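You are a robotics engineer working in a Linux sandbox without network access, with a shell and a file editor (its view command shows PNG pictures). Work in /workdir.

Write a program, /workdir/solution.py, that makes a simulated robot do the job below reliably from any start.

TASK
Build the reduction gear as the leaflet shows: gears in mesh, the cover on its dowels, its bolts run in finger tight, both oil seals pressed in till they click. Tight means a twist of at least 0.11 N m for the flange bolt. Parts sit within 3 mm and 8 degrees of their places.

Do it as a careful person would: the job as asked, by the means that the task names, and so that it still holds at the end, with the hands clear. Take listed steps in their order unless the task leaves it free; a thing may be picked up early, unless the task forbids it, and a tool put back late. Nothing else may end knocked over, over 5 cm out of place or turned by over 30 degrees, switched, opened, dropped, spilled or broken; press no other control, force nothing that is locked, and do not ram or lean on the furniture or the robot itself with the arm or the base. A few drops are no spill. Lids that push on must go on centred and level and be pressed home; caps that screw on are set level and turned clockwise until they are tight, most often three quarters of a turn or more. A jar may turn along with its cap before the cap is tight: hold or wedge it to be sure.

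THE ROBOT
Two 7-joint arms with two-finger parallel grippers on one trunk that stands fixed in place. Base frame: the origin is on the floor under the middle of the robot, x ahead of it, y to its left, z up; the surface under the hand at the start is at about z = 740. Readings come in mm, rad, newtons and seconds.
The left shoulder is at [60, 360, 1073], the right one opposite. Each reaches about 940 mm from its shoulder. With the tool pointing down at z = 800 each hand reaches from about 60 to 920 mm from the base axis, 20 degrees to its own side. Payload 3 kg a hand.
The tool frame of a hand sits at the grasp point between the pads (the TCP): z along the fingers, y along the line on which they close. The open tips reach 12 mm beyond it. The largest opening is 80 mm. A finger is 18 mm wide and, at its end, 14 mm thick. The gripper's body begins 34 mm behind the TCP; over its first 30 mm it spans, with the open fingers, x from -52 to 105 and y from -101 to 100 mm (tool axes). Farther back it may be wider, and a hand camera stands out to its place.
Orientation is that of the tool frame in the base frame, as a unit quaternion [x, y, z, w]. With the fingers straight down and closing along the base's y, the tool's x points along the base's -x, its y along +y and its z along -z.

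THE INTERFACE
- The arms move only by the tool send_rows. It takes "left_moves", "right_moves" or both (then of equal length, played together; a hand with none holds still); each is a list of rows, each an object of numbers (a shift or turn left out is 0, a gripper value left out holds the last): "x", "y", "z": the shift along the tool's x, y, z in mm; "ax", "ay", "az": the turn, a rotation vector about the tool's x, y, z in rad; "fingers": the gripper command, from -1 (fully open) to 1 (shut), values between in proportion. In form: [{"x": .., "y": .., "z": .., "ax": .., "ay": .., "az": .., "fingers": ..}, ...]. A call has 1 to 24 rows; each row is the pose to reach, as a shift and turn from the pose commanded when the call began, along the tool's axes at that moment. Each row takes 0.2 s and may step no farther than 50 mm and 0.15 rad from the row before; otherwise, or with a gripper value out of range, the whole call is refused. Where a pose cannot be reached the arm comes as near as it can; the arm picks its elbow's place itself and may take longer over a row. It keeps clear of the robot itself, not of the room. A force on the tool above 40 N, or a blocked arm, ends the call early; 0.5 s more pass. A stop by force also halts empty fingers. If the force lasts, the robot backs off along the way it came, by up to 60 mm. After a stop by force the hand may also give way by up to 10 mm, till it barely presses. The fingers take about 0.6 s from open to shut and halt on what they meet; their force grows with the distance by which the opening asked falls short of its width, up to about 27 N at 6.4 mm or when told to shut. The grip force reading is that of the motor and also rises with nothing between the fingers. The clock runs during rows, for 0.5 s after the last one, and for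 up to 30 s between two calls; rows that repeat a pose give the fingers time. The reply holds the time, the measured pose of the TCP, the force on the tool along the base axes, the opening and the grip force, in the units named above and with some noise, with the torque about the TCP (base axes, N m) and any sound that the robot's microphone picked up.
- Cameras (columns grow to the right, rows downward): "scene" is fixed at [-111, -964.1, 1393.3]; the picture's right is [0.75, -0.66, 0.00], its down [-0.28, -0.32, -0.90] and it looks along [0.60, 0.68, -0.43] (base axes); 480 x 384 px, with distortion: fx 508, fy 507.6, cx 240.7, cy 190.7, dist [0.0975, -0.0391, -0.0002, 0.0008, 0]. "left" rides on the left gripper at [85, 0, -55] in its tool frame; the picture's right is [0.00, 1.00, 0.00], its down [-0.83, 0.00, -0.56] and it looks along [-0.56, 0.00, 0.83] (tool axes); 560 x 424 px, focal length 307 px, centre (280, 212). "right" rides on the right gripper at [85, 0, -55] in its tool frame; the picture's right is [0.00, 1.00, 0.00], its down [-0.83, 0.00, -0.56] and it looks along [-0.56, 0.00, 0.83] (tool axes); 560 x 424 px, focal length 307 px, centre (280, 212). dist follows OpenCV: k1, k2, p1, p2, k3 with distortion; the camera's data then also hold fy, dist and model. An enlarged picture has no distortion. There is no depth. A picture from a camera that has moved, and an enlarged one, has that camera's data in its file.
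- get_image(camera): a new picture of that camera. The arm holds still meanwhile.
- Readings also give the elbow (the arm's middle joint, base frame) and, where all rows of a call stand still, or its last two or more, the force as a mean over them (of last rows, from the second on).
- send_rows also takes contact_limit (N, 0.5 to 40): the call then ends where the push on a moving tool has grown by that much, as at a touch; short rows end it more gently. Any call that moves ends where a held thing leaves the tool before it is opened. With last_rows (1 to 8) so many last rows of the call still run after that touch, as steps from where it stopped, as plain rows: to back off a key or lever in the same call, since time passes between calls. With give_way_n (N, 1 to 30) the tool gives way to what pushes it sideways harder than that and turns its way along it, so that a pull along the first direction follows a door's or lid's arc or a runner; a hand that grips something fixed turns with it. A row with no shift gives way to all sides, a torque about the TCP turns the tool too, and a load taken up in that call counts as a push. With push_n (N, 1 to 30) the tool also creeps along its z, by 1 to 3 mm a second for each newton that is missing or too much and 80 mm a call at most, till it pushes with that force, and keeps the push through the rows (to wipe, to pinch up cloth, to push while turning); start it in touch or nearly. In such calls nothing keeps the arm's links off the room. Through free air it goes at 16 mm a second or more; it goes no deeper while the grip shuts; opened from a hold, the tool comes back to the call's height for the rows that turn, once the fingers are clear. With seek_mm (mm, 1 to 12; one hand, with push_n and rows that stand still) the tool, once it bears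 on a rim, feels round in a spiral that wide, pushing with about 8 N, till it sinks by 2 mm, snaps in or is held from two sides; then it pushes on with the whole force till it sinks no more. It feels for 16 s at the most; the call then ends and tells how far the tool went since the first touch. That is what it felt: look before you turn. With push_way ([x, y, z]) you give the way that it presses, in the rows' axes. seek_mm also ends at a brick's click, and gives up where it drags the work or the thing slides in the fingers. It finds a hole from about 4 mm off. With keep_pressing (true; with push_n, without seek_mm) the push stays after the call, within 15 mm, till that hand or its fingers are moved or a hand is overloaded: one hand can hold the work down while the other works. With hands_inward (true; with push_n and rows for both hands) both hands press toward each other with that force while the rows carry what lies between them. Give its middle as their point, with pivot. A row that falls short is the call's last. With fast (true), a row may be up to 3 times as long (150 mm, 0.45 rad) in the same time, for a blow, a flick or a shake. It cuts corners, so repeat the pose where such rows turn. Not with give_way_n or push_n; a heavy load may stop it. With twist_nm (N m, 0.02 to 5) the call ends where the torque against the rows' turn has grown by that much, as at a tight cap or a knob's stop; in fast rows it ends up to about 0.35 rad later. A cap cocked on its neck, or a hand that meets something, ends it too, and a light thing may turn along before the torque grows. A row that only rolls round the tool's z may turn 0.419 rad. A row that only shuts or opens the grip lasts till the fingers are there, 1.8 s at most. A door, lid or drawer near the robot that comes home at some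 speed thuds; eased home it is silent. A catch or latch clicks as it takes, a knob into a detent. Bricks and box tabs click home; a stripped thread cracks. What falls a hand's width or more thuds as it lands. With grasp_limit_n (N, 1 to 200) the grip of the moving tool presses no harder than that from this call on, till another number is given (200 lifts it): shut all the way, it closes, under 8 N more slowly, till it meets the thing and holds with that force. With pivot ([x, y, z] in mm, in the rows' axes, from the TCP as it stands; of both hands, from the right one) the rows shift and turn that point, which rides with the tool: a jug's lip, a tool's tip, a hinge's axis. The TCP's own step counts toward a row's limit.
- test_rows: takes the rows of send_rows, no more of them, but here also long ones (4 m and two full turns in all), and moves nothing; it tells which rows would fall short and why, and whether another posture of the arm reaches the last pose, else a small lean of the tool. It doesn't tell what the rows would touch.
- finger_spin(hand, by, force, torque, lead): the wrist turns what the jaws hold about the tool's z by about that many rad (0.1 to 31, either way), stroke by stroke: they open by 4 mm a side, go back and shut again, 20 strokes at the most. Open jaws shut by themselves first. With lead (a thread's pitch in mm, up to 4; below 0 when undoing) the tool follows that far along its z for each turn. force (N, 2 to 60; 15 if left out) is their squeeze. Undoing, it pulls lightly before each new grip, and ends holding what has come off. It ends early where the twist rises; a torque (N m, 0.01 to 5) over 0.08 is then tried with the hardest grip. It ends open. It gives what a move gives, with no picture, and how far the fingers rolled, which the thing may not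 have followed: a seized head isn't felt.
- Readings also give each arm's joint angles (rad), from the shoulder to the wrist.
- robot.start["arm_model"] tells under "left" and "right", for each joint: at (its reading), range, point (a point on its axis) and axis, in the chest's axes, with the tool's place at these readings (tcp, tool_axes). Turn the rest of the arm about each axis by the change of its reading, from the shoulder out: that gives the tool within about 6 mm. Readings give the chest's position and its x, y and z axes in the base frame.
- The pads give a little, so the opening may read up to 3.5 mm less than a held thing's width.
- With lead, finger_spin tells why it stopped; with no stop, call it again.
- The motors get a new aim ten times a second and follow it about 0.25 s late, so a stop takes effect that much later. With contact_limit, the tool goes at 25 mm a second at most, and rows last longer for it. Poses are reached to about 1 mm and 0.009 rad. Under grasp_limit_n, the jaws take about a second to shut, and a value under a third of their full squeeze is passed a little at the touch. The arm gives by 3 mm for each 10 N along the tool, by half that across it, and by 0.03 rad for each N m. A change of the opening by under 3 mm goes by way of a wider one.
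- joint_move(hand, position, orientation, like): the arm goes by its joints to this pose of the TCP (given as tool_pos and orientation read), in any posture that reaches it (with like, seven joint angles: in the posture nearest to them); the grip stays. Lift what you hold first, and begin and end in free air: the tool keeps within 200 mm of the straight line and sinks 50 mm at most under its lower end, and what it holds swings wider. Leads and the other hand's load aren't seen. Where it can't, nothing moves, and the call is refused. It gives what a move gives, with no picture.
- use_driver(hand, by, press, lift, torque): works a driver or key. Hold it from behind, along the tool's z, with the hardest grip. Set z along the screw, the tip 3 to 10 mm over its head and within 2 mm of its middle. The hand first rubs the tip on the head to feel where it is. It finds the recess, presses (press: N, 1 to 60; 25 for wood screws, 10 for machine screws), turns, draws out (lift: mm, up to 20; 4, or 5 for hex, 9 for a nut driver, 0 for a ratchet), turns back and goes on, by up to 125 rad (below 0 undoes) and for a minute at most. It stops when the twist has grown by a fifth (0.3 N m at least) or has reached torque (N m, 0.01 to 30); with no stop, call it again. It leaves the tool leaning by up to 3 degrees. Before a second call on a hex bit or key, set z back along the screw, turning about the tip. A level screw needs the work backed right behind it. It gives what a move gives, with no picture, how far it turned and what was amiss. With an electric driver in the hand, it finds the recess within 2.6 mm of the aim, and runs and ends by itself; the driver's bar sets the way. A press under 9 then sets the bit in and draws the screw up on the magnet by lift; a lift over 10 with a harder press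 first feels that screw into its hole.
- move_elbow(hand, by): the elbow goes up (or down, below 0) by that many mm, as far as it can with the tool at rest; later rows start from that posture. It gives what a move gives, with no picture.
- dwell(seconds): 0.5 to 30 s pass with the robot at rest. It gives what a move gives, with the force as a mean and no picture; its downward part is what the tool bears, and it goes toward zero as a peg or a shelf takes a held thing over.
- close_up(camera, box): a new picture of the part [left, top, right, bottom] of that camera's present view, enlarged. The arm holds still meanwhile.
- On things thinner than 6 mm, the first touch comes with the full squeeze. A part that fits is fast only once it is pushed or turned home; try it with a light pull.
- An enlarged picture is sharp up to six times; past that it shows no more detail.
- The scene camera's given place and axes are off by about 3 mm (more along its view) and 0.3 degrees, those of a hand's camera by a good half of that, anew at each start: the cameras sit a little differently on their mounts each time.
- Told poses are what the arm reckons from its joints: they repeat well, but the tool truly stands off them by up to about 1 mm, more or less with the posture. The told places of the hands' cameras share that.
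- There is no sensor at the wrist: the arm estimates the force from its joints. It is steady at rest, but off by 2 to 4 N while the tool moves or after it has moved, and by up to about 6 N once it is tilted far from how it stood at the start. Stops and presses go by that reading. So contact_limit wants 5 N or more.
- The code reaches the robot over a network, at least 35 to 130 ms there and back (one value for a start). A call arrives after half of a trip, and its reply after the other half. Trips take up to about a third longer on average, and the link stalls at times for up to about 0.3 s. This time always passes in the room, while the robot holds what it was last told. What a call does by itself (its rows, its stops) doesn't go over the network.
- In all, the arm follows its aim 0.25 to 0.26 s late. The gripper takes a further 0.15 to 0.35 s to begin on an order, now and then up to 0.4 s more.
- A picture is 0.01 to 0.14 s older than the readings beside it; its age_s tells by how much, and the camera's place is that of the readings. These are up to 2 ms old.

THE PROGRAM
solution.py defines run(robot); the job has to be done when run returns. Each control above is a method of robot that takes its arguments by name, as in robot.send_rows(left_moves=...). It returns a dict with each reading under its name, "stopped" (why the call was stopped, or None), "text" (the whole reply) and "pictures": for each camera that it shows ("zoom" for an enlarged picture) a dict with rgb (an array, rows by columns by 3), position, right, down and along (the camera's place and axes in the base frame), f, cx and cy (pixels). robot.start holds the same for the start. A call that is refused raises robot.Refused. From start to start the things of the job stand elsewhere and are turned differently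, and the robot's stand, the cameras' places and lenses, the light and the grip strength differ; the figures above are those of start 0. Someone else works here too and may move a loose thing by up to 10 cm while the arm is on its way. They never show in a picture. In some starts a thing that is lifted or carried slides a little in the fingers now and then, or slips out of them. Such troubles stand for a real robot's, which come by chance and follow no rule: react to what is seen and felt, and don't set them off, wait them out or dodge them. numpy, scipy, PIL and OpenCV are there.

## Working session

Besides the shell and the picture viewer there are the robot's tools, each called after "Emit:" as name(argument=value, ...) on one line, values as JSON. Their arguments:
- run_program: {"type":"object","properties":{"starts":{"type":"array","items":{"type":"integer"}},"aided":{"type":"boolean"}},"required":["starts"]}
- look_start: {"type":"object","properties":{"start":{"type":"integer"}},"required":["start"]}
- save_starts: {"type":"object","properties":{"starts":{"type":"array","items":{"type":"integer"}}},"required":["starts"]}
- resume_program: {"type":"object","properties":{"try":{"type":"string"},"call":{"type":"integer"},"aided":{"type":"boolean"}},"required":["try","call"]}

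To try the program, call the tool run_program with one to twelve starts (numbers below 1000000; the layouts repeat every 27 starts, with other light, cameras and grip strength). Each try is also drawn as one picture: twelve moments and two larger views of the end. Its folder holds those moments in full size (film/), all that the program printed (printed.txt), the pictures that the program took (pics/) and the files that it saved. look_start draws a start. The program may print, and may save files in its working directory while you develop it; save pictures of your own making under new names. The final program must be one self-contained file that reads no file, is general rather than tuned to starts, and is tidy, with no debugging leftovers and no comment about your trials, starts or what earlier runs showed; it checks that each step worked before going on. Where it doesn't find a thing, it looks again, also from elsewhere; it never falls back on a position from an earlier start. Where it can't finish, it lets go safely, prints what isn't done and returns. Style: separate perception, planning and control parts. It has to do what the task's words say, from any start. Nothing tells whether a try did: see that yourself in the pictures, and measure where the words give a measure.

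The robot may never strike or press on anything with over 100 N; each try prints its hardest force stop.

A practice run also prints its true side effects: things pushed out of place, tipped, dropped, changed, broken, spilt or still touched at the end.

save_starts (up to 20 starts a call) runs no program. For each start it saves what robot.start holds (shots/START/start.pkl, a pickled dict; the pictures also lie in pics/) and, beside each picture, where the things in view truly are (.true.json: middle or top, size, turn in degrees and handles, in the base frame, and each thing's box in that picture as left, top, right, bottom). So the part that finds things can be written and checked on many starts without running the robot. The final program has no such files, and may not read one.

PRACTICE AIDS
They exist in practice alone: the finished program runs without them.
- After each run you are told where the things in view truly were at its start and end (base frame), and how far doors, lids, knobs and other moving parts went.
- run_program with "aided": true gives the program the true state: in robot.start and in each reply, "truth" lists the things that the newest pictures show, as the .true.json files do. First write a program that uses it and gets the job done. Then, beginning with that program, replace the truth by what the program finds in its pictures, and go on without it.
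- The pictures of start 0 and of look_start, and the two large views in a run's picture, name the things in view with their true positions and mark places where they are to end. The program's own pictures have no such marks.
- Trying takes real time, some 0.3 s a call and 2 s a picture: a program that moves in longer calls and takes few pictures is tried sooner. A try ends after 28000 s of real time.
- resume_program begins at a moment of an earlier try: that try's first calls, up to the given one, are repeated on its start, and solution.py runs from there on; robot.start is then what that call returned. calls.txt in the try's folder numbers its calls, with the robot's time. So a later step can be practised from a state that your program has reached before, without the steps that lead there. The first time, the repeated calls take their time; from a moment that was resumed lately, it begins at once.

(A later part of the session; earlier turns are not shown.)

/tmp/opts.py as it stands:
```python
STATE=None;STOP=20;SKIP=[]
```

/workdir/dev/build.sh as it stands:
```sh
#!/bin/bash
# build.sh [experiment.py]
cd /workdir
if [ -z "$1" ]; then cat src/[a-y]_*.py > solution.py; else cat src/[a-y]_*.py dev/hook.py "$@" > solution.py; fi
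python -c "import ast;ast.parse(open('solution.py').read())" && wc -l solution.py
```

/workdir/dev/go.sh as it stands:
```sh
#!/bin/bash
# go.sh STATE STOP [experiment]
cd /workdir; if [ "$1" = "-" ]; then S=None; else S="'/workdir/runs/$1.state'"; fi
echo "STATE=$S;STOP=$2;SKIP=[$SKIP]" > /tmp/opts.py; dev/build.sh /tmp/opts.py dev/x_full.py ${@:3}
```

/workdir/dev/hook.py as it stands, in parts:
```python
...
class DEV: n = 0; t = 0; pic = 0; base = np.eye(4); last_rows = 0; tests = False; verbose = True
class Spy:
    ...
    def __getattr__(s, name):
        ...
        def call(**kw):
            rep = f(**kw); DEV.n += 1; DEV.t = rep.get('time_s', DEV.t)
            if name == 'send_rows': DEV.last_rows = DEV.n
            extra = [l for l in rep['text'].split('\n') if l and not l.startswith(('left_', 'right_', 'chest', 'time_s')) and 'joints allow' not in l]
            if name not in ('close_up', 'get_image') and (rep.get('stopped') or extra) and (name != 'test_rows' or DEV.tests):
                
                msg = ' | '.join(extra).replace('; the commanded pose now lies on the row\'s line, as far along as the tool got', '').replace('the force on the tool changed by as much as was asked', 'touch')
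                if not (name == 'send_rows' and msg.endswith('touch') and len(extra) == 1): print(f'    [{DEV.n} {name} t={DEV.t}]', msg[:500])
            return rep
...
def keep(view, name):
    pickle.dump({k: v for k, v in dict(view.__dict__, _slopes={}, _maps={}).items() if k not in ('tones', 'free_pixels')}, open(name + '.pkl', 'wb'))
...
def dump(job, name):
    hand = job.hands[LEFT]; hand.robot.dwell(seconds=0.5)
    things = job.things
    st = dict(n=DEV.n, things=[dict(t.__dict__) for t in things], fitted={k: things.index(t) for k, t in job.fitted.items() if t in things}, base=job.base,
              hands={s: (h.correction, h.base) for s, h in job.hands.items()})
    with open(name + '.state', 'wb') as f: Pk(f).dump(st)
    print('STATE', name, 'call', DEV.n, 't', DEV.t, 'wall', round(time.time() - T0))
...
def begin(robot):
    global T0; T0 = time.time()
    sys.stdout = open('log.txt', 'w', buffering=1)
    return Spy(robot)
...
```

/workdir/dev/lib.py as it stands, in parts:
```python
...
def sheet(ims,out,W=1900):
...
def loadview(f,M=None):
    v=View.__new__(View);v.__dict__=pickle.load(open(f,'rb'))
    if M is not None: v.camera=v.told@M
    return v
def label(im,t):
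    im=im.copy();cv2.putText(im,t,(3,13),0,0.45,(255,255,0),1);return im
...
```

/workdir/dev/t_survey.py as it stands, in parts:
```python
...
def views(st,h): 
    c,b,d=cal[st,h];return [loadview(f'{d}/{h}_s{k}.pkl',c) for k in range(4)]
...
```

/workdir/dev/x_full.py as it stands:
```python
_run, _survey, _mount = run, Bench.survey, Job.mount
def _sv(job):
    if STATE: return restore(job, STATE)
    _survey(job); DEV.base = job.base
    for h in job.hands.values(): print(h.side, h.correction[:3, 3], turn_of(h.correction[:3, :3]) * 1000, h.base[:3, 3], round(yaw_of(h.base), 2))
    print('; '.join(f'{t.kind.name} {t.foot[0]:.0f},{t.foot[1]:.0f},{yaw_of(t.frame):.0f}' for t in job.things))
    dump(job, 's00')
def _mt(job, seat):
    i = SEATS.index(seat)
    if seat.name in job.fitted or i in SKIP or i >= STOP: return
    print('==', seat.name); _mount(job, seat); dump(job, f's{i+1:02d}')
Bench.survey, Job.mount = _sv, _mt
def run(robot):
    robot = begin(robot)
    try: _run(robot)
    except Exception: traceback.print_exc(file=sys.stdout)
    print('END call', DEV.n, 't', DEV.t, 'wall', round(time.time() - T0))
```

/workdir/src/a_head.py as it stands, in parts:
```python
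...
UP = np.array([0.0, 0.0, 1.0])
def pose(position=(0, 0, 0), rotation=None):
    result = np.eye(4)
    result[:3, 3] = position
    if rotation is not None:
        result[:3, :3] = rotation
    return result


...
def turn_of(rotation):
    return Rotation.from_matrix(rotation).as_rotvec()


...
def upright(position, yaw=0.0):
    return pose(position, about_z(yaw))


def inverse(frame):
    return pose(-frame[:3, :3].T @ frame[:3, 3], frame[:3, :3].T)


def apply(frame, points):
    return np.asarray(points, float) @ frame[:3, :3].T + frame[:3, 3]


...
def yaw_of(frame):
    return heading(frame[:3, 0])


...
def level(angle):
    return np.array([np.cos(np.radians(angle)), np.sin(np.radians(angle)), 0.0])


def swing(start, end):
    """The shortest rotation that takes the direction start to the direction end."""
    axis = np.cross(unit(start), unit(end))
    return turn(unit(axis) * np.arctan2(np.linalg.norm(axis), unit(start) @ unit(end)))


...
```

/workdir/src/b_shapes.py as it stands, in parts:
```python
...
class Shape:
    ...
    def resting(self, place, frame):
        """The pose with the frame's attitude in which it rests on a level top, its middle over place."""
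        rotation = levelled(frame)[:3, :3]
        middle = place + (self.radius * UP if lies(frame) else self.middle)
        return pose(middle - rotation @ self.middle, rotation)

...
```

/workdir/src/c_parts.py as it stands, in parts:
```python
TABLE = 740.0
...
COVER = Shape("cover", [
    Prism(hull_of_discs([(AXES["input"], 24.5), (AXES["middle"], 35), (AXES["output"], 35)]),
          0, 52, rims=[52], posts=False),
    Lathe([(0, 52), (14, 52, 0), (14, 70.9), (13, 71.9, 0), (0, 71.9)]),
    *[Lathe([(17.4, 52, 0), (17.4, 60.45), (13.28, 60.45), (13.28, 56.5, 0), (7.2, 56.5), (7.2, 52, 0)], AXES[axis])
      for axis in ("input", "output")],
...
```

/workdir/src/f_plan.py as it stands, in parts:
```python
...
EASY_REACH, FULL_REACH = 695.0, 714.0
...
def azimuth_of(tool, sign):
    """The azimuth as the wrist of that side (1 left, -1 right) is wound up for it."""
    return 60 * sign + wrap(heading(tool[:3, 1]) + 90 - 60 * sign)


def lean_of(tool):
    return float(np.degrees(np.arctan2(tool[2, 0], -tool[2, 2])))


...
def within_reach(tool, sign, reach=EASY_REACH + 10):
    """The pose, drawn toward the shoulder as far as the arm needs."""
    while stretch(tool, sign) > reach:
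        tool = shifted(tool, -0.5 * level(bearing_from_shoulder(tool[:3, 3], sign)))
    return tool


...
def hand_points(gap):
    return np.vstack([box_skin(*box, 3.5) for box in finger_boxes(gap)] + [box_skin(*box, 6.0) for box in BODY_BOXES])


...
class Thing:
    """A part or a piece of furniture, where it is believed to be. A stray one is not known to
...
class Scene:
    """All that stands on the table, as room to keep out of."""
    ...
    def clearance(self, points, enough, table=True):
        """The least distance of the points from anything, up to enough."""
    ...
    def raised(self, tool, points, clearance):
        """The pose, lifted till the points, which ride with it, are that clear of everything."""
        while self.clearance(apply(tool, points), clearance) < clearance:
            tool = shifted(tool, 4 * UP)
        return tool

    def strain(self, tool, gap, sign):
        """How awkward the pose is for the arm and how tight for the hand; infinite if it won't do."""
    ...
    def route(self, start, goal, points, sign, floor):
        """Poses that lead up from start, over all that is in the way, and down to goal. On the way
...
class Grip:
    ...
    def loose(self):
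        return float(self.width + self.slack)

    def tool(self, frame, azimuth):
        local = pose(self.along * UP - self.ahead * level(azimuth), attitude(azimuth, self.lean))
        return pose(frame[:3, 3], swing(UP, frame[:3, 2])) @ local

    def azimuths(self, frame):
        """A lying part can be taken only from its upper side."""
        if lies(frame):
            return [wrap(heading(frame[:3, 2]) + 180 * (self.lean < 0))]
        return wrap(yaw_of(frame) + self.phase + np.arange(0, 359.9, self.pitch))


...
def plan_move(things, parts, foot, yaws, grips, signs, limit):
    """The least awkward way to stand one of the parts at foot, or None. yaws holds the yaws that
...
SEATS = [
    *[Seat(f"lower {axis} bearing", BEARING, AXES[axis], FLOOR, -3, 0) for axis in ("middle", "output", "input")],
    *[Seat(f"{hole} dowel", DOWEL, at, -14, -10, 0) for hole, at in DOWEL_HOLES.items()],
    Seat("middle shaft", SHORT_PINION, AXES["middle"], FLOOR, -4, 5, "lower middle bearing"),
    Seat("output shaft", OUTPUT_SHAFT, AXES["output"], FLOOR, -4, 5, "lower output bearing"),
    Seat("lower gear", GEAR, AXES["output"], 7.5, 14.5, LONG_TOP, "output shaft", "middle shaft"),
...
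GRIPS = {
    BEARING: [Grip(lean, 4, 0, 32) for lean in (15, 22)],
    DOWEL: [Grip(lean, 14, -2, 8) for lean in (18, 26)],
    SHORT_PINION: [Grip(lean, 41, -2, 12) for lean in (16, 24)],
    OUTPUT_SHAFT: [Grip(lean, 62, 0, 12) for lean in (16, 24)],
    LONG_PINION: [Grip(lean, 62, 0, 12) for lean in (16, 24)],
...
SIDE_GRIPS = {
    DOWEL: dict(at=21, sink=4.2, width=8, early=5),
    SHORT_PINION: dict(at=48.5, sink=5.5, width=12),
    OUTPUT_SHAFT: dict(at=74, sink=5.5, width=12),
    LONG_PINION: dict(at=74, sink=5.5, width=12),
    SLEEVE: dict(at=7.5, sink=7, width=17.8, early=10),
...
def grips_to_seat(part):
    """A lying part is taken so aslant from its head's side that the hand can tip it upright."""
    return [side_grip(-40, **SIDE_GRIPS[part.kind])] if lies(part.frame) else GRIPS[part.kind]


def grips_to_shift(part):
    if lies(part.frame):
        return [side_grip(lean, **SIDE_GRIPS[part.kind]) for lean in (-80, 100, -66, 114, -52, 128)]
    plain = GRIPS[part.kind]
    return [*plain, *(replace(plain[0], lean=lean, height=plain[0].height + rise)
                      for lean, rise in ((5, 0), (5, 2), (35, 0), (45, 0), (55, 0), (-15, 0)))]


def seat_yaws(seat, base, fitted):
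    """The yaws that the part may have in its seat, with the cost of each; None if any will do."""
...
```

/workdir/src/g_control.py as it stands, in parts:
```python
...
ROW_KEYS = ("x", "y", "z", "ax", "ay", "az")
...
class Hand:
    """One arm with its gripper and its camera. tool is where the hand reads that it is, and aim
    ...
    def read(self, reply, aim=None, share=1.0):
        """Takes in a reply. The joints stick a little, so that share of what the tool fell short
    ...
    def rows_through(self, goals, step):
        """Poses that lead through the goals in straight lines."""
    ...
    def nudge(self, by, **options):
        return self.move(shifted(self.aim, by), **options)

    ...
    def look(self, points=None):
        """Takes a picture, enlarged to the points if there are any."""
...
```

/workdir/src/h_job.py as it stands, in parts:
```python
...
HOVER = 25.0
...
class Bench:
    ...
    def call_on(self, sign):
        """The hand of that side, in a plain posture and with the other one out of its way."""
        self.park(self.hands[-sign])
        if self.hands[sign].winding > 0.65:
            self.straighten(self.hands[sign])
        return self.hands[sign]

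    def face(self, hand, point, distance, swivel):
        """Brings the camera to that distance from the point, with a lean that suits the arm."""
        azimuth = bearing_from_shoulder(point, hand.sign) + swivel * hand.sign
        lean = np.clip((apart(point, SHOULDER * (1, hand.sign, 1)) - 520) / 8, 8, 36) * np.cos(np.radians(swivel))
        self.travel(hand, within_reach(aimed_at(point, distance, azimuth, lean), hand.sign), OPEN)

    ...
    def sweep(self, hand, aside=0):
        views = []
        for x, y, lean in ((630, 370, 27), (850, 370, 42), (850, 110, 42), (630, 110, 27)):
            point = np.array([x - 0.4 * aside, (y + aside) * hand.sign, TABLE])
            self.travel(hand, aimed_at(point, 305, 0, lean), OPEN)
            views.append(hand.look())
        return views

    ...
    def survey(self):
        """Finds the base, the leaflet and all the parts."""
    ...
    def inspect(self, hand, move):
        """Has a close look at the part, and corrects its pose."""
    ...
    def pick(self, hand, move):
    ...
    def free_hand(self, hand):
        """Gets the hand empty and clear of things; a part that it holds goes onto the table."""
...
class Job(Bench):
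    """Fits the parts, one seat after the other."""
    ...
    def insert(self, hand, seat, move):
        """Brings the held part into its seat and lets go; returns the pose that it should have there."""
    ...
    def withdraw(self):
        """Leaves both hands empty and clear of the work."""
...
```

```bash
cd /workdir/dev; cat > /tmp/d1.py <<'E'
import sys;sys.path.insert(0,'/workdir/dev')
from t_plan import *
for shape in SIDE_GRIPS:
  for h in (180,100,30):
    f=shape.resting(np.array([680,-300,740.]),pose(rotation=swing(UP,level(h))))
    part=Thing(shape,f);sc=Scene([part]);out=[]
    for g in grips_to_seat(part)+grips_to_shift(part):
        for az in g.azimuths(f):
            t=g.tool(f,az);P=apply(t,hand_points(g.opening))
            out.append(f'{g.lean}: az{azimuth_of(t,-1):.0f} l{lean_of(t):.0f} room {sc.clearance(P,7):.1f} low {P[:,2].min()-740:.1f} s{sc.strain(t,g.opening,-1):.0f}')
    print(shape.name,h,' | '.join(out[:4]))
E
python /tmp/d1.py
```

```text
dowel 180 -40: az0 l50 room 3.8 low -0.2 sinf | -80: az0 l10 room 3.8 low -0.2 s10 | 100: az-180 l10 room 3.8 low -0.2 s25 | -66: az0 l24 room 3.8 low -0.2 s22
dowel 100 -40: az-80 l50 room 3.8 low -0.2 s13 | -80: az-80 l10 room 3.8 low -0.2 s13 | 100: az100 l10 room 3.8 low -0.2 sinf | -66: az-80 l24 room 3.8 low -0.2 s13
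dowel 30 -40: az-150 l50 room 3.8 low -0.2 sinf | -80: az-150 l10 room 3.8 low -0.2 s20 | 100: az30 l10 room 3.8 low -0.2 s11 | -66: az-150 l24 room 3.8 low -0.2 s20
short pinion shaft 180 -40: az0 l50 room 7.0 low 8.3 sinf | -80: az0 l10 room 7.0 low 8.3 s0 | 100: az-180 l10 room 7.0 low 8.3 s14 | -66: az0 l24 room 7.0 low 8.3 s14
short pinion shaft 100 -40: az-80 l50 room 7.0 low 8.3 s3 | -80: az-80 l10 room 7.0 low 8.3 s3 | 100: az100 l10 room 7.0 low 8.3 sinf | -66: az-80 l24 room 7.0 low 8.3 s3
short pinion shaft 30 -40: az-150 l50 room 7.0 low 8.3 sinf | -80: az-150 l10 room 7.0 low 8.3 s10 | 100: az30 l10 room 7.0 low 8.3 s1 | -66: az-150 l24 room 7.0 low 8.3 s10
output shaft 180 -40: az0 l50 room 7.0 low 4.5 sinf | -80: az0 l10 room 7.0 low 4.5 s0 | 100: az-180 l10 room 7.0 low 4.5 s14 | -66: az0 l24 room 7.0 low 4.5 s16
output shaft 100 -40: az-80 l50 room 7.0 low 4.5 s3 | -80: az-80 l10 room 7.0 low 4.5 s3 | 100: az100 l10 room 7.0 low 4.5 sinf | -66: az-80 l24 room 7.0 low 4.5 s3
output shaft 30 -40: az-150 l50 room 7.0 low 4.5 sinf | -80: az-150 l10 room 7.0 low 4.5 s10 | 100: az30 l10 room 7.0 low 4.5 s1 | -66: az-150 l24 room 7.0 low 4.5 s10
long pinion shaft 180 -40: az0 l50 room 7.0 low 8.3 sinf | -80: az0 l10 room 7.0 low 8.3 s0 | 100: az-180 l10 room 7.0 low 8.3 s14 | -66: az0 l24 room 7.0 low 8.3 s16
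long pinion shaft 100 -40: az-80 l50 room 7.0 low 8.3 s3 | -80: az-80 l10 room 7.0 low 8.3 s3 | 100: az100 l10 room 7.0 low 8.3 sinf | -66: az-80 l24 room 7.0 low 8.3 s3
long pinion shaft 30 -40: az-150 l50 room 7.0 low 8.3 sinf | -80: az-150 l10 room 7.0 low 8.3 s10 | 100: az30 l10 room 7.0 low 8.3 s1 | -66: az-150 l24 room 7.0 low 8.3 s10
sleeve 180 -40: az0 l50 room 5.9 low 1.9 sinf | -80: az0 l10 room 5.9 low 1.9 s1 | 100: az-180 l10 room 5.9 low 1.9 s16 | -66: az0 l24 room 5.9 low 1.9 s12
sleeve 100 -40: az-80 l50 room 5.9 low 1.9 s4 | -80: az-80 l10 room 5.9 low 1.9 s4 | 100: az100 l10 room 5.9 low 1.9 sinf | -66: az-80 l24 room 5.9 low 1.9 s4
sleeve 30 -40: az-150 l50 room 5.9 low 1.9 sinf | -80: az-150 l10 room 5.9 low 1.9 s11 | 100: az30 l10 room 5.9 low 1.9 s2 | -66: az-150 l24 room 5.9 low 1.9 s11
bolt 180 -40: az0 l50 room 5.2 low 2.6 sinf | -80: az0 l10 room 5.2 low 2.6 s3 | 100: az-180 l10 room 5.2 low 2.6 s18 | -66: az0 l24 room 5.2 low 2.6 s15
bolt 100 -40: az-80 l50 room 5.2 low 2.6 s6 | -80: az-80 l10 room 5.2 low 2.6 s6 | 100: az100 l10 room 5.2 low 2.6 sinf | -66: az-80 l24 room 5.2 low 2.6 s6
bolt 30 -40: az-150 l50 room 5.2 low 2.6 sinf | -80: az-150 l10 room 5.2 low 2.6 s13 | 100: az30 l10 room 5.2 low 2.6 s4 | -66: az-150 l24 room 5.2 low 2.6 s13
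```

```bash
cd /workdir; for s in 29 30 31 32; do echo "--- $s"; grep -n -i -B3 -A3 "trouble\|slip\|heard\|thud" runs/027_start$s/log.txt | grep -v "snap" | cut -c1-220 | head -60; done; ls runs/027_start30 | grep -v "^v0\|state"
```

```text
--- 29
148-  271 gap 0 -> 30.7 gf 26.9 F [ 0.4 -1.1 -0.2]
149-    [273 send_rows t=395.4] stopped in row 7 (left hand): the held thing left the tool; the commanded pose is now the measured one
150-  273 move left z 126.1 err [-106.96  176.86    0.21] F [-1.7 -0.8  0. ] T [0.06, -0.28, 0.06] gap 0.0 {}
151:FAILED upper output bearing Trouble('the left hand was stopped on its way')
152-== upper input bearing
153-  v0285_54 standing bearing 0.92 [-140.18  100.08  -23.84] yaw 0.1 tilt [ 0.02 -0.08]
154-  plan left strain 22.2 lean 15 pick -6 place -8
--
250-  606 gap 30.0 -> 30.1 gf 0.0 F [0.4 0.3 1.2]
251-  v0608_83 best seal 0.21 [ -0.27 -38.22  58.41] yaw 46.0 tilt [-0.64 -0.81]
252-stance Move(strain=np.float64(2.369413113261533), part=None, sign=-1.0, grip=Grip(lean=8, height=np.float64(10.0), ahead=np.float64(-7.242335407153348), width=15, phase=0.0, pitch=6.0), pick=None, place=np.int64(-30)
254-  612 lower err [ 0.19 -0.31  0.46] F [0.8 0.6 2.4]
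255-  613 lower err [ 0.19 -0.21  2.46] F [-1.5 -1.5  6.8]
256-  614 lower err [ 0.19 -0.21  2.46] F [ 0.4 -0.6  7.5]
--
271-  635 gap 30.0 -> 30.1 gf 0.1 F [2.  1.  0.5]
272-  v0637_88 best seal 0.25 [-0.37 38.22 58.52] yaw 52.0 tilt [ 1.07 -1.23]
273-stance Move(strain=np.float64(2.75381137006549), part=None, sign=1.0, grip=Grip(lean=8, height=np.float64(10.0), ahead=np.float64(-7.242335407153348), width=15, phase=0.0, pitch=6.0), pick=None, place=np.int64(30), s
275-  642 lower err [-0.14 -0.58  0.71] F [-1.2 -0.9  2.7]
276-  643 lower err [ 0.06 -0.78  2.61] F [-3.5 -1.2  6.4]
277-  644 lower err [ 0.16 -0.78  2.61] F [-4.2 -1.1  8.3]
--- 30
--- 31
10-  48 gap 0 -> 30.8 gf 29.1 F [-2.5 -0.2  0.6]
11-    [50 send_rows t=92.8] stopped in row 9 (left hand): the held thing left the tool; the commanded pose is now the measured one
12-  50 move left z 42.4 err [-63.37  55.82  -0.79] F [ 0.  -1.7  0.1] T [0.09, -0.2, 0.03] gap 0.0 {}
13:FAILED lower middle bearing Trouble('the left hand was stopped on its way')
14-== lower output bearing
15-  v0063_2 standing bearing 0.85 [-175.3    83.67  -24.02] yaw 0.0 tilt [-0.02  0.09]
16-  plan right strain 25.0 lean 15 pick 24 place 8
--
108-  v0215_39 best gear 0.76 [ 0.85  0.07 23.26] yaw 63.6 tilt [-0.11  0.11]
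109-STATE s09 call 216 t 312.2 wall 512
110-== sleeve
111:FAILED sleeve Trouble('no arm can bring the sleeve to its place')
112-== long pinion shaft
113-  v0228_40 standing long pinion shaft 0.77 [  6.4  302.95 -19.72] yaw 61.7 tilt [0.   0.01]
114-  plan left strain 22.3 lean 16 pick 8 place -11
--
160-  305 gap 0 -> 27.4 gf 29.1 F [-1.9 -1.7  1.8]
161-    [307 send_rows t=435.4] stopped in row 8 (right hand): the held thing left the tool; the commanded pose is now the measured one
162-  307 move right z 180.4 err [  41.92 -170.08    0.14] F [-1.6 -0.4  0.9] T [-0.09, -0.24, -0.04] gap 0.0 {}
163:FAILED cover Trouble('the right hand was stopped on its way')
164-== right bolt
165-  v0319_57 standing bolt 0.86 [ -97.23 -361.47  -19.5 ] yaw -5.9 tilt [-0.08 -0.14]
166-  plan right strain 38.0 lean 10 pick -36 place 4
--- 32
10-  48 gap 0 -> 30.4 gf 41.4 F [0.6 1.3 1.2]
11-    [50 send_rows t=96.6] stopped in row 9 (left hand): the held thing left the tool; the commanded pose is now the measured one
12-  50 move left z 42.4 err [-70.43  31.13  -0.64] F [ 1.8  1.9 -0.9] T [-0.1, -0.01, -0.04] gap 0.0 {}
13:FAILED lower middle bearing Trouble('the left hand was stopped on its way')
14-== lower output bearing
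15-  v0063_2 standing bearing 0.82 [-122.97   90.44  -23.52] yaw 0.1 tilt [-0.01 -0.05]
16-  plan right strain 25.6 lean 15 pick 24 place 8
--
45-  114 gap 0 -> 6.8 gf 41.1 F [ 1.5 -0.9  0.2]
46-    [116 send_rows t=185.8] right hand out of reach, approached as far as the arm can: row 6 (row 6: joint 5, 6 at its end (1 is at the shoulder); short by 12.0 mm and 0.017 rad)
47-  116 move right z 54.1 err [ -80.46 -100.52   -0.12] F [ 1.  -4.  -2.8] T [0.25, -0.13, 0.33] gap 6.8 {}
48:FAILED left dowel Trouble('the right hand was stopped on its way')
49-    [117 send_rows t=186.6] right hand out of reach, approached as far as the arm can: row 1 (row 1: joint 5, 6 at its end (1 is at the shoulder); short by 5.0 mm and 0.0 rad)
50-  117 move right z 62.0 err [ -1.2  -0.8 -32.1] F [ 0.  -1.3 -2.9] T [-0.04, -0.13, 0.03] gap 6.8 {}
calls.txt
drop15_0.pkl
drop15_1.pkl
drop15_2.pkl
drop15_3.pkl
drop15_4.pkl
drop3_0.pkl
drop3_1.pkl
drop3_2.pkl
drop3_3.pkl
drop3_4.pkl
drop4_0.pkl
drop4_1.pkl
drop4_2.pkl
drop4_3.pkl
drop4_4.pkl
film
film.png
log.txt
pics
printed.txt
solution.py
```

```bash
cd /workdir; grep -l "left the tool" runs/*/log.txt; for r in 020_start0 024_start0 ; do echo "--- $r"; grep -B6 -A2 "left the tool" runs/$r/log.txt | cut -c1-200; ls runs/$r | tail -12 | tr '\n' ' '; done; grep -c "moved \[" runs/027*/log.txt; grep -h "moved \[" runs/027*/log.txt | awk '{print}' | grep -v "moved \[ *-\?0\.[0-9]* *-\?0\.[0-9]* *-\?0\.[0-9]* *\]" | cut -c1-150 | head -20
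```

```text
runs/024_start0/log.txt
runs/027_start29/log.txt
runs/027_start31/log.txt
runs/027_start32/log.txt
--- 020_start0
v0343_13.jpg v0343_13.pkl v0344_14.jpg v0344_14.pkl v0351_15.jpg v0351_15.pkl v0352_16.jpg v0352_16.pkl v0359_17.jpg v0359_17.pkl v0360_18.jpg v0360_18.pkl --- 024_start0
STATE s15 call 161 t 253.7 wall 113
== right bolt
  v0163_7 standing bolt 0.84 [ -61.11 -293.91  -19.55] yaw -28.8 tilt [ 0.08 -0.1 ]
  plan right strain 37.8 lean 10 pick 1 place 4
  166 lower err [-0.05  0.26 -0.59] F [ 0.   1.  -0.4]
  167 gap 0 -> 12.1 gf 27.1 F [ 0.3  0.9 -0.5]
    [169 send_rows t=267.7] heard: thud | stopped in row 13 (right hand): the held thing left the tool; the commanded pose is now the measured one
  169 move right z 151.3 err [-0.77  0.31  0.05] F [-0.4  0.5 -0.4] T [0.07, -0.01, -0.11] gap 0.0 {}
Traceback (most recent call last):
v0133_2.jpg v0133_2.pkl v0145_3.jpg v0145_3.pkl v0152_4.jpg v0152_4.pkl v0153_5.jpg v0153_5.pkl v0160_6.jpg v0160_6.pkl v0163_7.jpg v0163_7.pkl runs/027_start27/log.txt:20
runs/027_start28/log.txt:21
runs/027_start29/log.txt:19
runs/027_start30/log.txt:13
runs/027_start31/log.txt:14
runs/027_start32/log.txt:3
runs/027_start33/log.txt:20
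runs/027_start34/log.txt:21
  v0289_56 held bearing 0.80 moved [ 0.02 -0.04  1.3 ] turned [-0.02  0.08  0.  ] gap 30.8
  v0535_83 held bolt 0.63 moved [-0.47  0.16 -1.09] turned [ 0.15 -0.04  0.08] gap 12.0
  v0163_28 held output shaft 0.70 moved [-0.04  0.02  1.28] turned [ 0.2  -0.02  7.74] gap 11.5
  v0182_33 held gear 0.81 moved [ 0.07 -0.02 -2.96] turned [-0.15 -0.98 -0.06] gap 54.6
  v0235_46 held long pinion shaft 0.58 moved [0.29 0.13 1.03] turned [ 0.23 -0.04  0.15] gap 11.5
```

View /workdir/runs/024_start0/film.png

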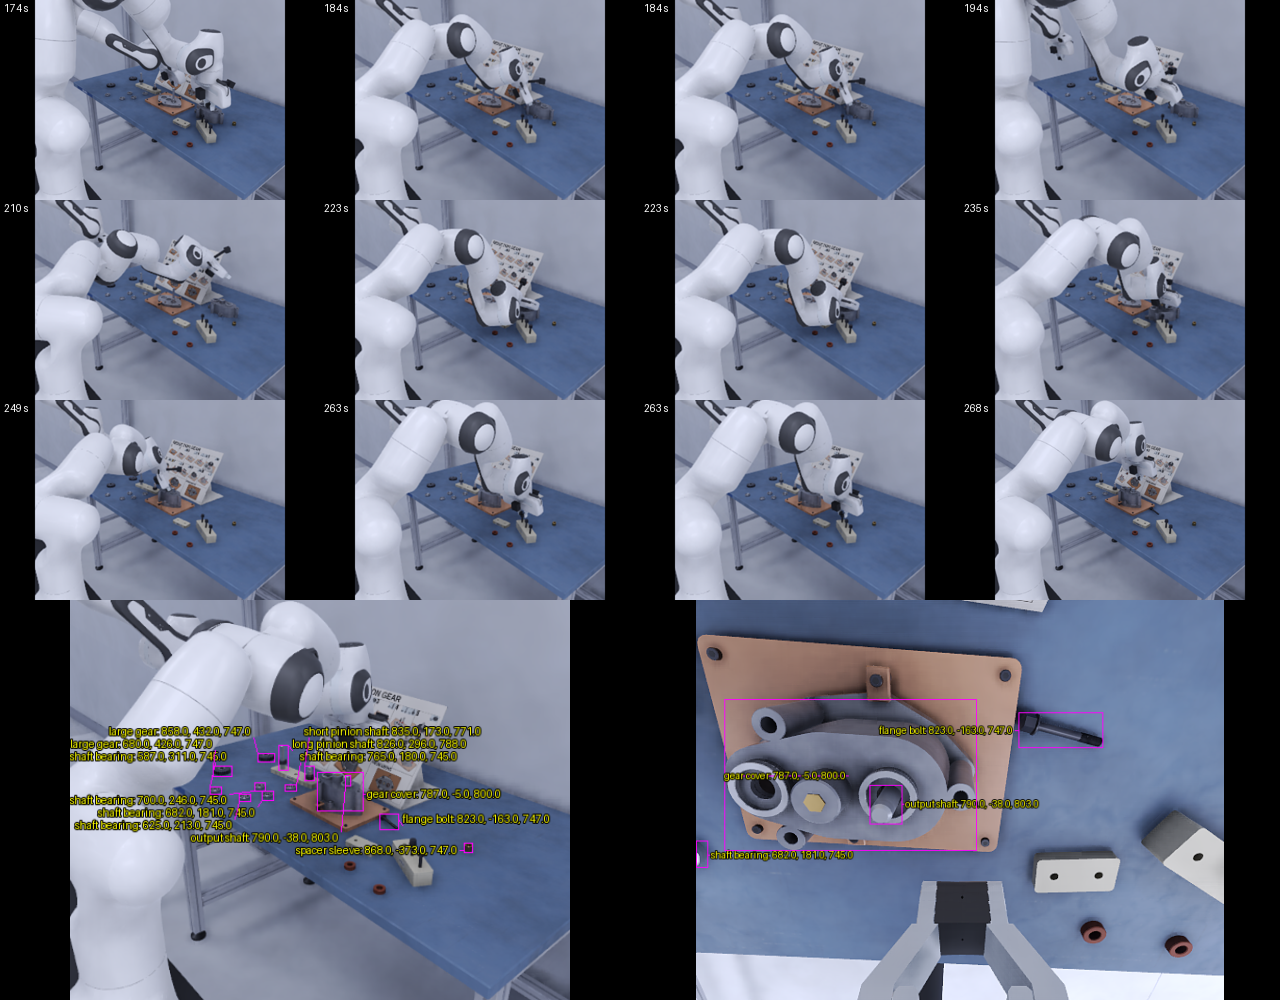

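```bash
cd /workdir; cat > dev/x_drop.py <<'E'

import json
def drop_on_way(job, hand, seat, move, row):
    load = hand.load
    goal = upright(apply(hand.base, (*seat.at, seat.entry + HOVER)), yaw_of(move.target)) @ inverse(load.held)
    scene = Scene(job.things); points = np.vstack([hand_points(round(hand.gap)), load.points])
    goal = within_reach(scene.raised(goal, points, 8), hand.sign, FULL_REACH)
    way = scene.route(hand.tool, goal, points, hand.sign, TABLE + 25)
    frames = hand.rows_through(way, 30); row = min(row, len(frames) - 3); frames = frames[:row + 3]
    steps = [inverse(hand.aim) @ f for f in frames]
    rows = [dict(zip(ROW_KEYS, map(float, [*s[:3, 3], *turn_of(s[:3, :3])]))) for s in steps]
    for r in rows[row:]: r['fingers'] = float(1 - (load.grip.width + 14) / 40)
    hand.load = None
    hand.read(hand.call('send_rows', **{hand.side + '_moves': rows}))
    print('DROPPED', load.shape.name, 'row', row, 'of', len(hand.rows_through(way, 30)), 'from', move.part.foot, 'near', hand.place)
    hand.nudge(60 * UP)
def run(robot):
    robot = begin(robot); rng = np.random.default_rng(int(abs(robot.start['left_tool_pos'][0] * 10)))
    try:
        job = Job(robot); job.survey(); DEV.verbose = False
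        for i in DROPS:
            seat = replace(SEATS[i], mate=None)
            try:
                parts = job.loose(seat.shape)
                yaws = None if seat.shape is not COVER else seat_yaws(seat, job.base, {})
                plan = lambda parts, signs=(1, -1): plan_move(job.things, parts, apply(job.base, (*seat.at, seat.release + 10)), yaws, GRIPS[seat.shape], signs, 300)
                move = plan(parts)
                if move is None: print('no plan', seat.name); continue
                hand = job.call_on(move.sign); job.inspect(hand, move); move = plan([move.part], [hand.sign])
                job.pick(hand, move); drop_on_way(job, hand, seat, move, rng.integers(4, 12))
            except Trouble as t:
                print('TROUBLE', seat.name, t); job.free_hand(hand)
        dump(job, 'dropped'); seen = {}
        def note(rep):
            for t in rep.get('truth', []): seen[t['name'], tuple(t['centre'])] = t
        oc = Hand.call
        def c(self, control, **k):
            rep = oc(self, control, **k)
            if control == 'get_image': note(rep)
            return rep
        Hand.call = c
        for sign in (1, -1):
            hand = job.call_on(sign); views = job.sweep(hand)
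            job.face(hand, job.base[:3, 3], 210, 0); views.append(hand.look())
            for k, v in enumerate(views): keep(v, f'sweep{hand.side}_{k}')
        json.dump(list(seen.values()), open('truth.json', 'w'))
        job.withdraw()
    except Exception: traceback.print_exc(file=sys.stdout)
    print('END call', DEV.n, 't', DEV.t, 'wall', round(time.time() - T0))
E
echo "DROPS=[5,6,10,3,4,9,15,16,17]" > /tmp/o2.py; dev/go.sh - 20 /tmp/o2.py dev/x_drop.py
```

```text
2258 solution.py
```

Emit:
run_program(starts=[35,36,38,39,40], aided=true)

```text
start 35: the program ran to its end; ended at 249 s after 151 calls; force stops 0; side effects: none; picture: runs/028_start35/film.png
truly, at the start (base frame, mm): shaft bearing middle [637.0, 181.0, 745.0], turned -93.0 degrees; shaft bearing middle [624.0, 115.0, 745.0], turned -72.0 degrees; shaft bearing middle [579.0, 235.0, 745.0], turned -105.0 degrees; shaft bearing middle [731.0, 243.0, 745.0], turned -97.0 degrees; shaft bearing middle [670.0, 336.0, 745.0], turned -126.0 degrees; shaft bearing middle [754.0, 175.0, 745.0], turned -53.0 degrees; long pinion shaft middle [856.0, 292.0, 788.0], turned -100.0 degrees; short pinion shaft middle [835.0, 170.0, 771.0], turned -100.0 degrees; output shaft middle [845.0, 231.0, 788.0], turned -100.0 degrees; large gear middle [694.0, 431.0, 747.0], turned -97.0 degrees; large gear middle [876.0, 415.0, 747.0], turned -111.0 degrees; spacer sleeve middle [744.0, -411.0, 747.0], turned -84.0 degrees; gear cover middle [881.0, -250.0, 776.0], turned -71.0 degrees; dowel pin middle [574.0, -99.0, 758.0], turned -71.0 degrees; dowel pin middle [588.0, -141.0, 758.0], turned -71.0 degrees; flange bolt middle [730.0, -216.0, 779.0], turned -86.0 degrees
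truly, at the end (base frame, mm): shaft bearing middle [731.0, 243.0, 745.0], turned -97.0 degrees; shaft bearing middle [670.0, 336.0, 745.0], turned -126.0 degrees; shaft bearing middle [754.0, 175.0, 745.0], turned -53.0 degrees; long pinion shaft middle [786.0, 135.0, 760.0], turned -50.0 degrees; short pinion shaft middle [785.0, -48.0, 773.0], turned 143.0 degrees; output shaft middle [944.0, 58.0, 748.0], turned 163.0 degrees; large gear middle [694.0, 431.0, 747.0], turned -97.0 degrees; large gear middle [876.0, 415.0, 747.0], turned -111.0 degrees; spacer sleeve middle [654.0, -403.0, 747.0], turned -83.0 degrees; gear cover middle [881.0, -250.0, 776.0], turned -71.0 degrees; dowel pin middle [721.0, 40.0, 754.0], turned -128.0 degrees; dowel pin middle [741.0, -22.0, 768.0], turned -48.0 degrees; flange bolt middle [785.0, 31.0, 768.0], turned 12.0 degrees; flange bolt middle [801.0, -153.0, 750.0], turned -1.0 degrees; flange bolt middle [820.0, -166.0, 746.0], turned 125.0 degrees; oil seal middle [666.0, -263.0, 745.0], turned -126.0 degrees

start 36: the program ran to its end; ended at 253 s after 153 calls; force stops 0; side effects: none; picture: runs/028_start36/film.png
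truly, at the start (base frame, mm): shaft bearing middle [645.0, 170.0, 745.0], turned -102.0 degrees; shaft bearing middle [743.0, 175.0, 745.0], turned -99.0 degrees; shaft bearing middle [573.0, 114.0, 745.0], turned -59.0 degrees; shaft bearing middle [718.0, 236.0, 745.0], turned -96.0 degrees; shaft bearing middle [614.0, 249.0, 745.0], turned -83.0 degrees; shaft bearing middle [685.0, 293.0, 745.0], turned -76.0 degrees; long pinion shaft middle [843.0, 315.0, 788.0], turned -95.0 degrees; short pinion shaft middle [832.0, 192.0, 771.0], turned -95.0 degrees; output shaft middle [838.0, 253.0, 788.0], turned -95.0 degrees; large gear middle [705.0, 438.0, 747.0], turned -108.0 degrees; large gear middle [921.0, 385.0, 747.0], turned -95.0 degrees; spacer sleeve middle [735.0, -378.0, 747.0], turned -112.0 degrees; gear cover middle [876.0, -256.0, 776.0], turned -88.0 degrees; dowel pin middle [654.0, -89.0, 758.0], turned -68.0 degrees; dowel pin middle [670.0, -130.0, 758.0], turned -68.0 degrees; flange bolt middle [742.0, -190.0, 779.0], turned -69.0 degrees
truly, at the end (base frame, mm): shaft bearing middle [645.0, 170.0, 745.0], turned -102.0 degrees; shaft bearing middle [573.0, 114.0, 745.0], turned -59.0 degrees; shaft bearing middle [718.0, 236.0, 745.0], turned -96.0 degrees; shaft bearing middle [614.0, 249.0, 745.0], turned -83.0 degrees; shaft bearing middle [685.0, 293.0, 745.0], turned -76.0 degrees; long pinion shaft middle [786.0, 31.0, 772.0], turned 22.0 degrees; short pinion shaft middle [871.0, 218.0, 752.0], turned -11.0 degrees; output shaft middle [840.0, 106.0, 756.0], turned 10.0 degrees; large gear middle [705.0, 438.0, 747.0], turned -108.0 degrees; large gear middle [921.0, 385.0, 747.0], turned -95.0 degrees; spacer sleeve middle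 [763.0, -209.0, 781.0], turned 85.0 degrees; gear cover middle [876.0, -256.0, 776.0], turned -88.0 degrees; dowel pin middle [756.0, 31.0, 773.0], turned -57.0 degrees; dowel pin middle [719.0, -40.0, 754.0], turned -66.0 degrees; flange bolt middle [845.0, 46.0, 757.0], turned -160.0 degrees; flange bolt middle [757.0, -75.0, 764.0], turned -27.0 degrees

start 38: the program ran to its end; ended at 244 s after 151 calls; force stops 0; side effects: none; picture: runs/028_start38/film.png
truly, at the start (base frame, mm): shaft bearing middle [673.0, 119.0, 745.0], turned -95.0 degrees; shaft bearing middle [639.0, 32.0, 745.0], turned -97.0 degrees; shaft bearing middle [634.0, 211.0, 745.0], turned -87.0 degrees; shaft bearing middle [856.0, 219.0, 745.0], turned -61.0 degrees; shaft bearing middle [574.0, 188.0, 745.0], turned -77.0 degrees; shaft bearing middle [714.0, 193.0, 745.0], turned -69.0 degrees; long pinion shaft middle [785.0, 285.0, 788.0], turned -91.0 degrees; short pinion shaft middle [783.0, 161.0, 771.0], turned -91.0 degrees; output shaft middle [784.0, 223.0, 788.0], turned -91.0 degrees; large gear middle [595.0, 369.0, 747.0], turned -95.0 degrees; large gear middle [914.0, 343.0, 747.0], turned -66.0 degrees; spacer sleeve middle [725.0, -255.0, 747.0], turned -125.0 degrees; gear cover middle [852.0, -238.0, 776.0], turned -73.0 degrees; dowel pin middle [597.0, -75.0, 758.0], turned -56.0 degrees; dowel pin middle [622.0, -111.0, 758.0], turned -56.0 degrees; flange bolt middle [734.0, -339.0, 779.0], turned -89.0 degrees
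truly, at the end (base frame, mm): shaft bearing middle [639.0, 32.0, 745.0], turned -97.0 degrees; shaft bearing middle [856.0, 219.0, 745.0], turned -61.0 degrees; shaft bearing middle [714.0, 193.0, 745.0], turned -69.0 degrees; long pinion shaft middle [632.0, 90.0, 753.0], turned 170.0 degrees; short pinion shaft middle [797.0, 39.0, 772.0], turned -120.0 degrees; output shaft middle [796.0, -38.0, 772.0], turned -59.0 degrees; large gear middle [595.0, 369.0, 747.0], turned -95.0 degrees; large gear middle [914.0, 343.0, 747.0], turned -66.0 degrees; spacer sleeve middle [767.0, -136.0, 749.0], turned -139.0 degrees; gear cover middle [852.0, -238.0, 776.0], turned -73.0 degrees; dowel pin middle [663.0, 21.0, 744.0], turned 109.0 degrees; dowel pin middle [684.0, -42.0, 744.0], turned 117.0 degrees; flange bolt middle [752.0, -239.0, 747.0], turned -23.0 degrees; flange bolt middle [797.0, -190.0, 747.0], turned -28.0 degrees; flange bolt middle [848.0, -358.0, 747.0], turned 26.0 degrees; oil seal middle [651.0, -181.0, 745.0], turned -56.0 degrees

start 39: the program ran to its end; ended at 250 s after 151 calls; force stops 0; side effects: none; picture: runs/028_start39/film.png
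truly, at the start (base frame, mm): shaft bearing middle [646.0, 81.0, 745.0], turned -72.0 degrees; shaft bearing middle [681.0, 163.0, 745.0], turned -105.0 degrees; shaft bearing middle [617.0, 212.0, 745.0], turned -106.0 degrees; shaft bearing middle [727.0, 220.0, 745.0], turned -92.0 degrees; shaft bearing middle [593.0, 307.0, 745.0], turned -119.0 degrees; shaft bearing middle [659.0, 304.0, 745.0], turned -111.0 degrees; long pinion shaft middle [869.0, 298.0, 788.0], turned -111.0 degrees; short pinion shaft middle [824.0, 183.0, 771.0], turned -111.0 degrees; output shaft middle [846.0, 241.0, 788.0], turned -111.0 degrees; large gear middle [712.0, 431.0, 747.0], turned -82.0 degrees; large gear middle [811.0, 433.0, 747.0], turned -120.0 degrees; spacer sleeve middle [720.0, -325.0, 747.0], turned -121.0 degrees; gear cover middle [894.0, -242.0, 776.0], turned -86.0 degrees; dowel pin middle [639.0, -72.0, 758.0], turned -77.0 degrees; dowel pin middle [649.0, -115.0, 758.0], turned -77.0 degrees; flange bolt middle [760.0, -176.0, 779.0], turned -95.0 degrees
truly, at the end (base frame, mm): shaft bearing middle [646.0, 81.0, 745.0], turned -72.0 degrees; shaft bearing middle [681.0, 163.0, 745.0], turned -105.0 degrees; shaft bearing middle [617.0, 212.0, 745.0], turned -106.0 degrees; shaft bearing middle [727.0, 220.0, 745.0], turned -92.0 degrees; shaft bearing middle [659.0, 304.0, 745.0], turned -111.0 degrees; long pinion shaft middle [851.0, 126.0, 752.0], turned 62.0 degrees; short pinion shaft middle [786.0, 24.0, 773.0], turned 127.0 degrees; output shaft middle [784.0, 153.0, 757.0], turned -25.0 degrees; large gear middle [811.0, 433.0, 747.0], turned -120.0 degrees; spacer sleeve middle [756.0, -103.0, 757.0], turned -151.0 degrees; gear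 cover middle [894.0, -242.0, 776.0], turned -86.0 degrees; dowel pin middle [781.0, 65.0, 778.0], turned -70.0 degrees; dowel pin middle [661.0, -45.0, 744.0], turned -173.0 degrees; flange bolt middle [778.0, -107.0, 761.0], turned -122.0 degrees; flange bolt middle [753.0, 30.0, 798.0], turned -104.0 degrees; flange bolt middle [917.0, 100.0, 747.0], turned -67.0 degrees

start 40: the program ran to its end; ended at 268 s after 156 calls; force stops 0; side effects: none; picture: runs/028_start40/film.png
truly, at the start (base frame, mm): shaft bearing middle [584.0, 61.0, 745.0], turned -108.0 degrees; shaft bearing middle [612.0, 117.0, 745.0], turned -86.0 degrees; shaft bearing middle [647.0, 245.0, 745.0], turned -73.0 degrees; shaft bearing middle [660.0, 180.0, 745.0], turned -73.0 degrees; shaft bearing middle [735.0, 253.0, 745.0], turned -90.0 degrees; shaft bearing middle [602.0, 171.0, 745.0], turned -91.0 degrees; long pinion shaft middle [804.0, 304.0, 788.0], turned -87.0 degrees; short pinion shaft middle [810.0, 180.0, 771.0], turned -87.0 degrees; output shaft middle [807.0, 242.0, 788.0], turned -87.0 degrees; large gear middle [675.0, 387.0, 747.0], turned -117.0 degrees; large gear middle [915.0, 415.0, 747.0], turned -79.0 degrees; spacer sleeve middle [800.0, -382.0, 747.0], turned -95.0 degrees; gear cover middle [854.0, -254.0, 776.0], turned -120.0 degrees; dowel pin middle [700.0, -180.0, 758.0], turned -117.0 degrees; dowel pin middle [680.0, -219.0, 758.0], turned -117.0 degrees; flange bolt middle [723.0, -329.0, 779.0], turned -97.0 degrees
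truly, at the end (base frame, mm): shaft bearing middle [584.0, 61.0, 745.0], turned -108.0 degrees; shaft bearing middle [605.0, 121.0, 745.0], turned -87.0 degrees; shaft bearing middle [647.0, 245.0, 745.0], turned -73.0 degrees; shaft bearing middle [660.0, 180.0, 745.0], turned -73.0 degrees; shaft bearing middle [602.0, 171.0, 745.0], turned -91.0 degrees; long pinion shaft middle [637.0, 120.0, 753.0], turned 129.0 degrees; short pinion shaft middle [863.0, 101.0, 761.0], turned -63.0 degrees; output shaft middle [835.0, 104.0, 756.0], turned 15.0 degrees; large gear middle [675.0, 387.0, 747.0], turned -117.0 degrees; spacer sleeve middle [807.0, -184.0, 747.0], turned -111.0 degrees; gear cover middle [854.0, -254.0, 776.0], turned -120.0 degrees; dowel pin middle [789.0, 34.0, 763.0], turned -113.0 degrees; dowel pin middle [714.0, -93.0, 754.0], turned -174.0 degrees; flange bolt middle [787.0, -110.0, 760.0], turned -22.0 degrees; flange bolt middle [777.0, -151.0, 746.0], turned -111.0 degrees; flange bolt middle [790.0, -185.0, 747.0], turned -29.0 degrees
```

```bash
cd /workdir; grep -h "DROPPED\|TROUBLE\|no plan\|Trace" runs/028_*/log.txt | cut -c1-150; cat > /tmp/m.py <<'E'
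import sys;sys.path.insert(0,'/workdir/dev')
from lib import *
ims=[]
for s in (35,36,38,39,40):
    v=loadview(f'/workdir/runs/028_start{s}/sweepleft_4.pkl');ims.append(label(v.rgb,str(s)))
sheet(ims,'/workdir/dev/a.png',1700)
E
python /tmp/m.py
```

```text
DROPPED short pinion shaft row 5 of 13 from [834.56 170.47 744.22] near [792.53   0.03 849.4 ]
DROPPED output shaft row 6 of 19 from [844.92 231.77 744.01] near [801.97  16.56 870.38]
DROPPED long pinion shaft row 5 of 17 from [855.47 292.83 744.19] near [804.87  96.14 871.54]
DROPPED dowel row 8 of 21 from [574.4  -98.65 743.78] near [793.68  71.08 816.14]
DROPPED dowel row 6 of 15 from [ 587.33 -140.79  744.18] near [746.94 -19.4  817.05]
TROUBLE sleeve the fingers did not close on the sleeve
DROPPED bolt row 8 of 17 from [ 737.01 -311.77  744.62] near [789.79 -82.53 915.3 ]
DROPPED bolt row 5 of 16 from [ 733.33 -264.32  744.47] near [ 743.53 -118.12  916.48]
DROPPED bolt row 8 of 18 from [ 729.38 -216.44  744.48] near [815.52   2.09 917.98]
DROPPED short pinion shaft row 5 of 15 from [831.78 192.31 744.36] near [792.1    0.27 849.08]
DROPPED output shaft row 4 of 17 from [837.58 253.89 744.15] near [808.87  78.66 870.69]
DROPPED long pinion shaft row 8 of 21 from [843.6  315.83 744.27] near [790.19  39.25 872.41]
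DROPPED dowel row 6 of 17 from [653.89 -88.97 744.16] near [792.52  70.57 817.81]
DROPPED dowel row 4 of 11 from [ 668.74 -129.86  744.28] near [746.23 -19.4  816.61]
DROPPED sleeve row 8 of 20 from [ 733.74 -377.19  740.55] near [ 766.01 -179.14  890.9 ]
DROPPED bolt row 8 of 10 from [ 774.6  -279.67  744.66] near [ 774.54 -281.25  883.38]
DROPPED bolt row 5 of 15 from [ 757.9  -234.38  744.59] near [754.13 -88.35 915.97]
DROPPED bolt row 8 of 17 from [ 740.32 -190.    744.75] near [826.56  29.92 916.54]
DROPPED short pinion shaft row 4 of 13 from [783.02 160.68 744.74] near [791.59  -0.27 848.77]
DROPPED output shaft row 6 of 18 from [783.8  223.01 744.39] near [789.6   -8.9  871.89]
DROPPED long pinion shaft row 8 of 19 from [785.   285.17 744.59] near [789.54  38.09 874.21]
DROPPED dowel row 5 of 17 from [597.43 -74.5  744.02] near [748.9   38.38 817.61]
DROPPED dowel row 5 of 13 from [ 621.04 -110.53  744.23] near [747.59 -19.64 818.69]
DROPPED sleeve row 7 of 15 from [ 725.13 -254.15  740.54] near [772.36 -90.95 890.3 ]
DROPPED bolt row 4 of 17 from [ 735.41 -434.12  744.63] near [ 753.52 -317.5   916.11]
DROPPED bolt row 7 of 22 from [ 734.57 -386.17  744.71] near [ 742.46 -178.54  917.21]
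DROPPED bolt row 4 of 18 from [ 733.42 -338.69  744.94] near [ 762.25 -225.52  917.57]
DROPPED short pinion shaft row 5 of 15 from [824.   182.66 744.37] near [792.44  -0.1  848.16]
DROPPED output shaft row 4 of 17 from [846.45 240.26 744.43] near [811.83  73.16 871.33]
DROPPED long pinion shaft row 7 of 20 from [868.26 298.36 744.42] near [797.44  64.85 872.25]
DROPPED dowel row 6 of 15 from [639.27 -71.86 744.07] near [793.03  70.76 815.93]
DROPPED dowel row 4 of 11 from [ 649.61 -114.8   744.03] near [748.1  -20.35 817.31]
DROPPED sleeve row 11 of 21 from [ 721.1  -325.52  740.3 ] near [790.92 -39.79 891.15]
DROPPED bolt row 4 of 9 from [ 760.83 -176.24  744.76] near [789.21 -82.52 916.99]
DROPPED bolt row 10 of 19 from [ 756.98 -224.26  744.79] near [752.58  28.82 916.51]
DROPPED bolt row 11 of 23 from [ 753.21 -272.17  744.49] near [822.43   3.8  918.21]
DROPPED short pinion shaft row 6 of 15 from [810.17 180.51 744.61] near [792.25  -0.78 850.32]
DROPPED output shaft row 4 of 17 from [807.52 242.52 744.52] near [796.22  74.88 871.68]
DROPPED long pinion shaft row 8 of 19 from [804.21 303.89 744.59] near [789.16  38.25 873.73]
DROPPED dowel row 8 of 19 from [ 700.3  -179.32  744.05] near [791.33  72.89 817.52]
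DROPPED dowel row 4 of 15 from [ 680.53 -218.7   744.1 ] near [730.45 -68.49 816.41]
DROPPED sleeve row 9 of 21 from [ 800.   -382.42  740.2 ] near [ 794.6  -154.33  891.51]
DROPPED bolt row 9 of 22 from [ 710.91 -424.65  744.11] near [ 770.54 -167.75  914.98]
DROPPED bolt row 9 of 24 from [ 716.78 -377.06  744.02] near [ 740.06 -114.63  915.95]
DROPPED bolt row 10 of 24 from [ 722.95 -329.58  744.69] near [797.16 -72.81 919.15]
```

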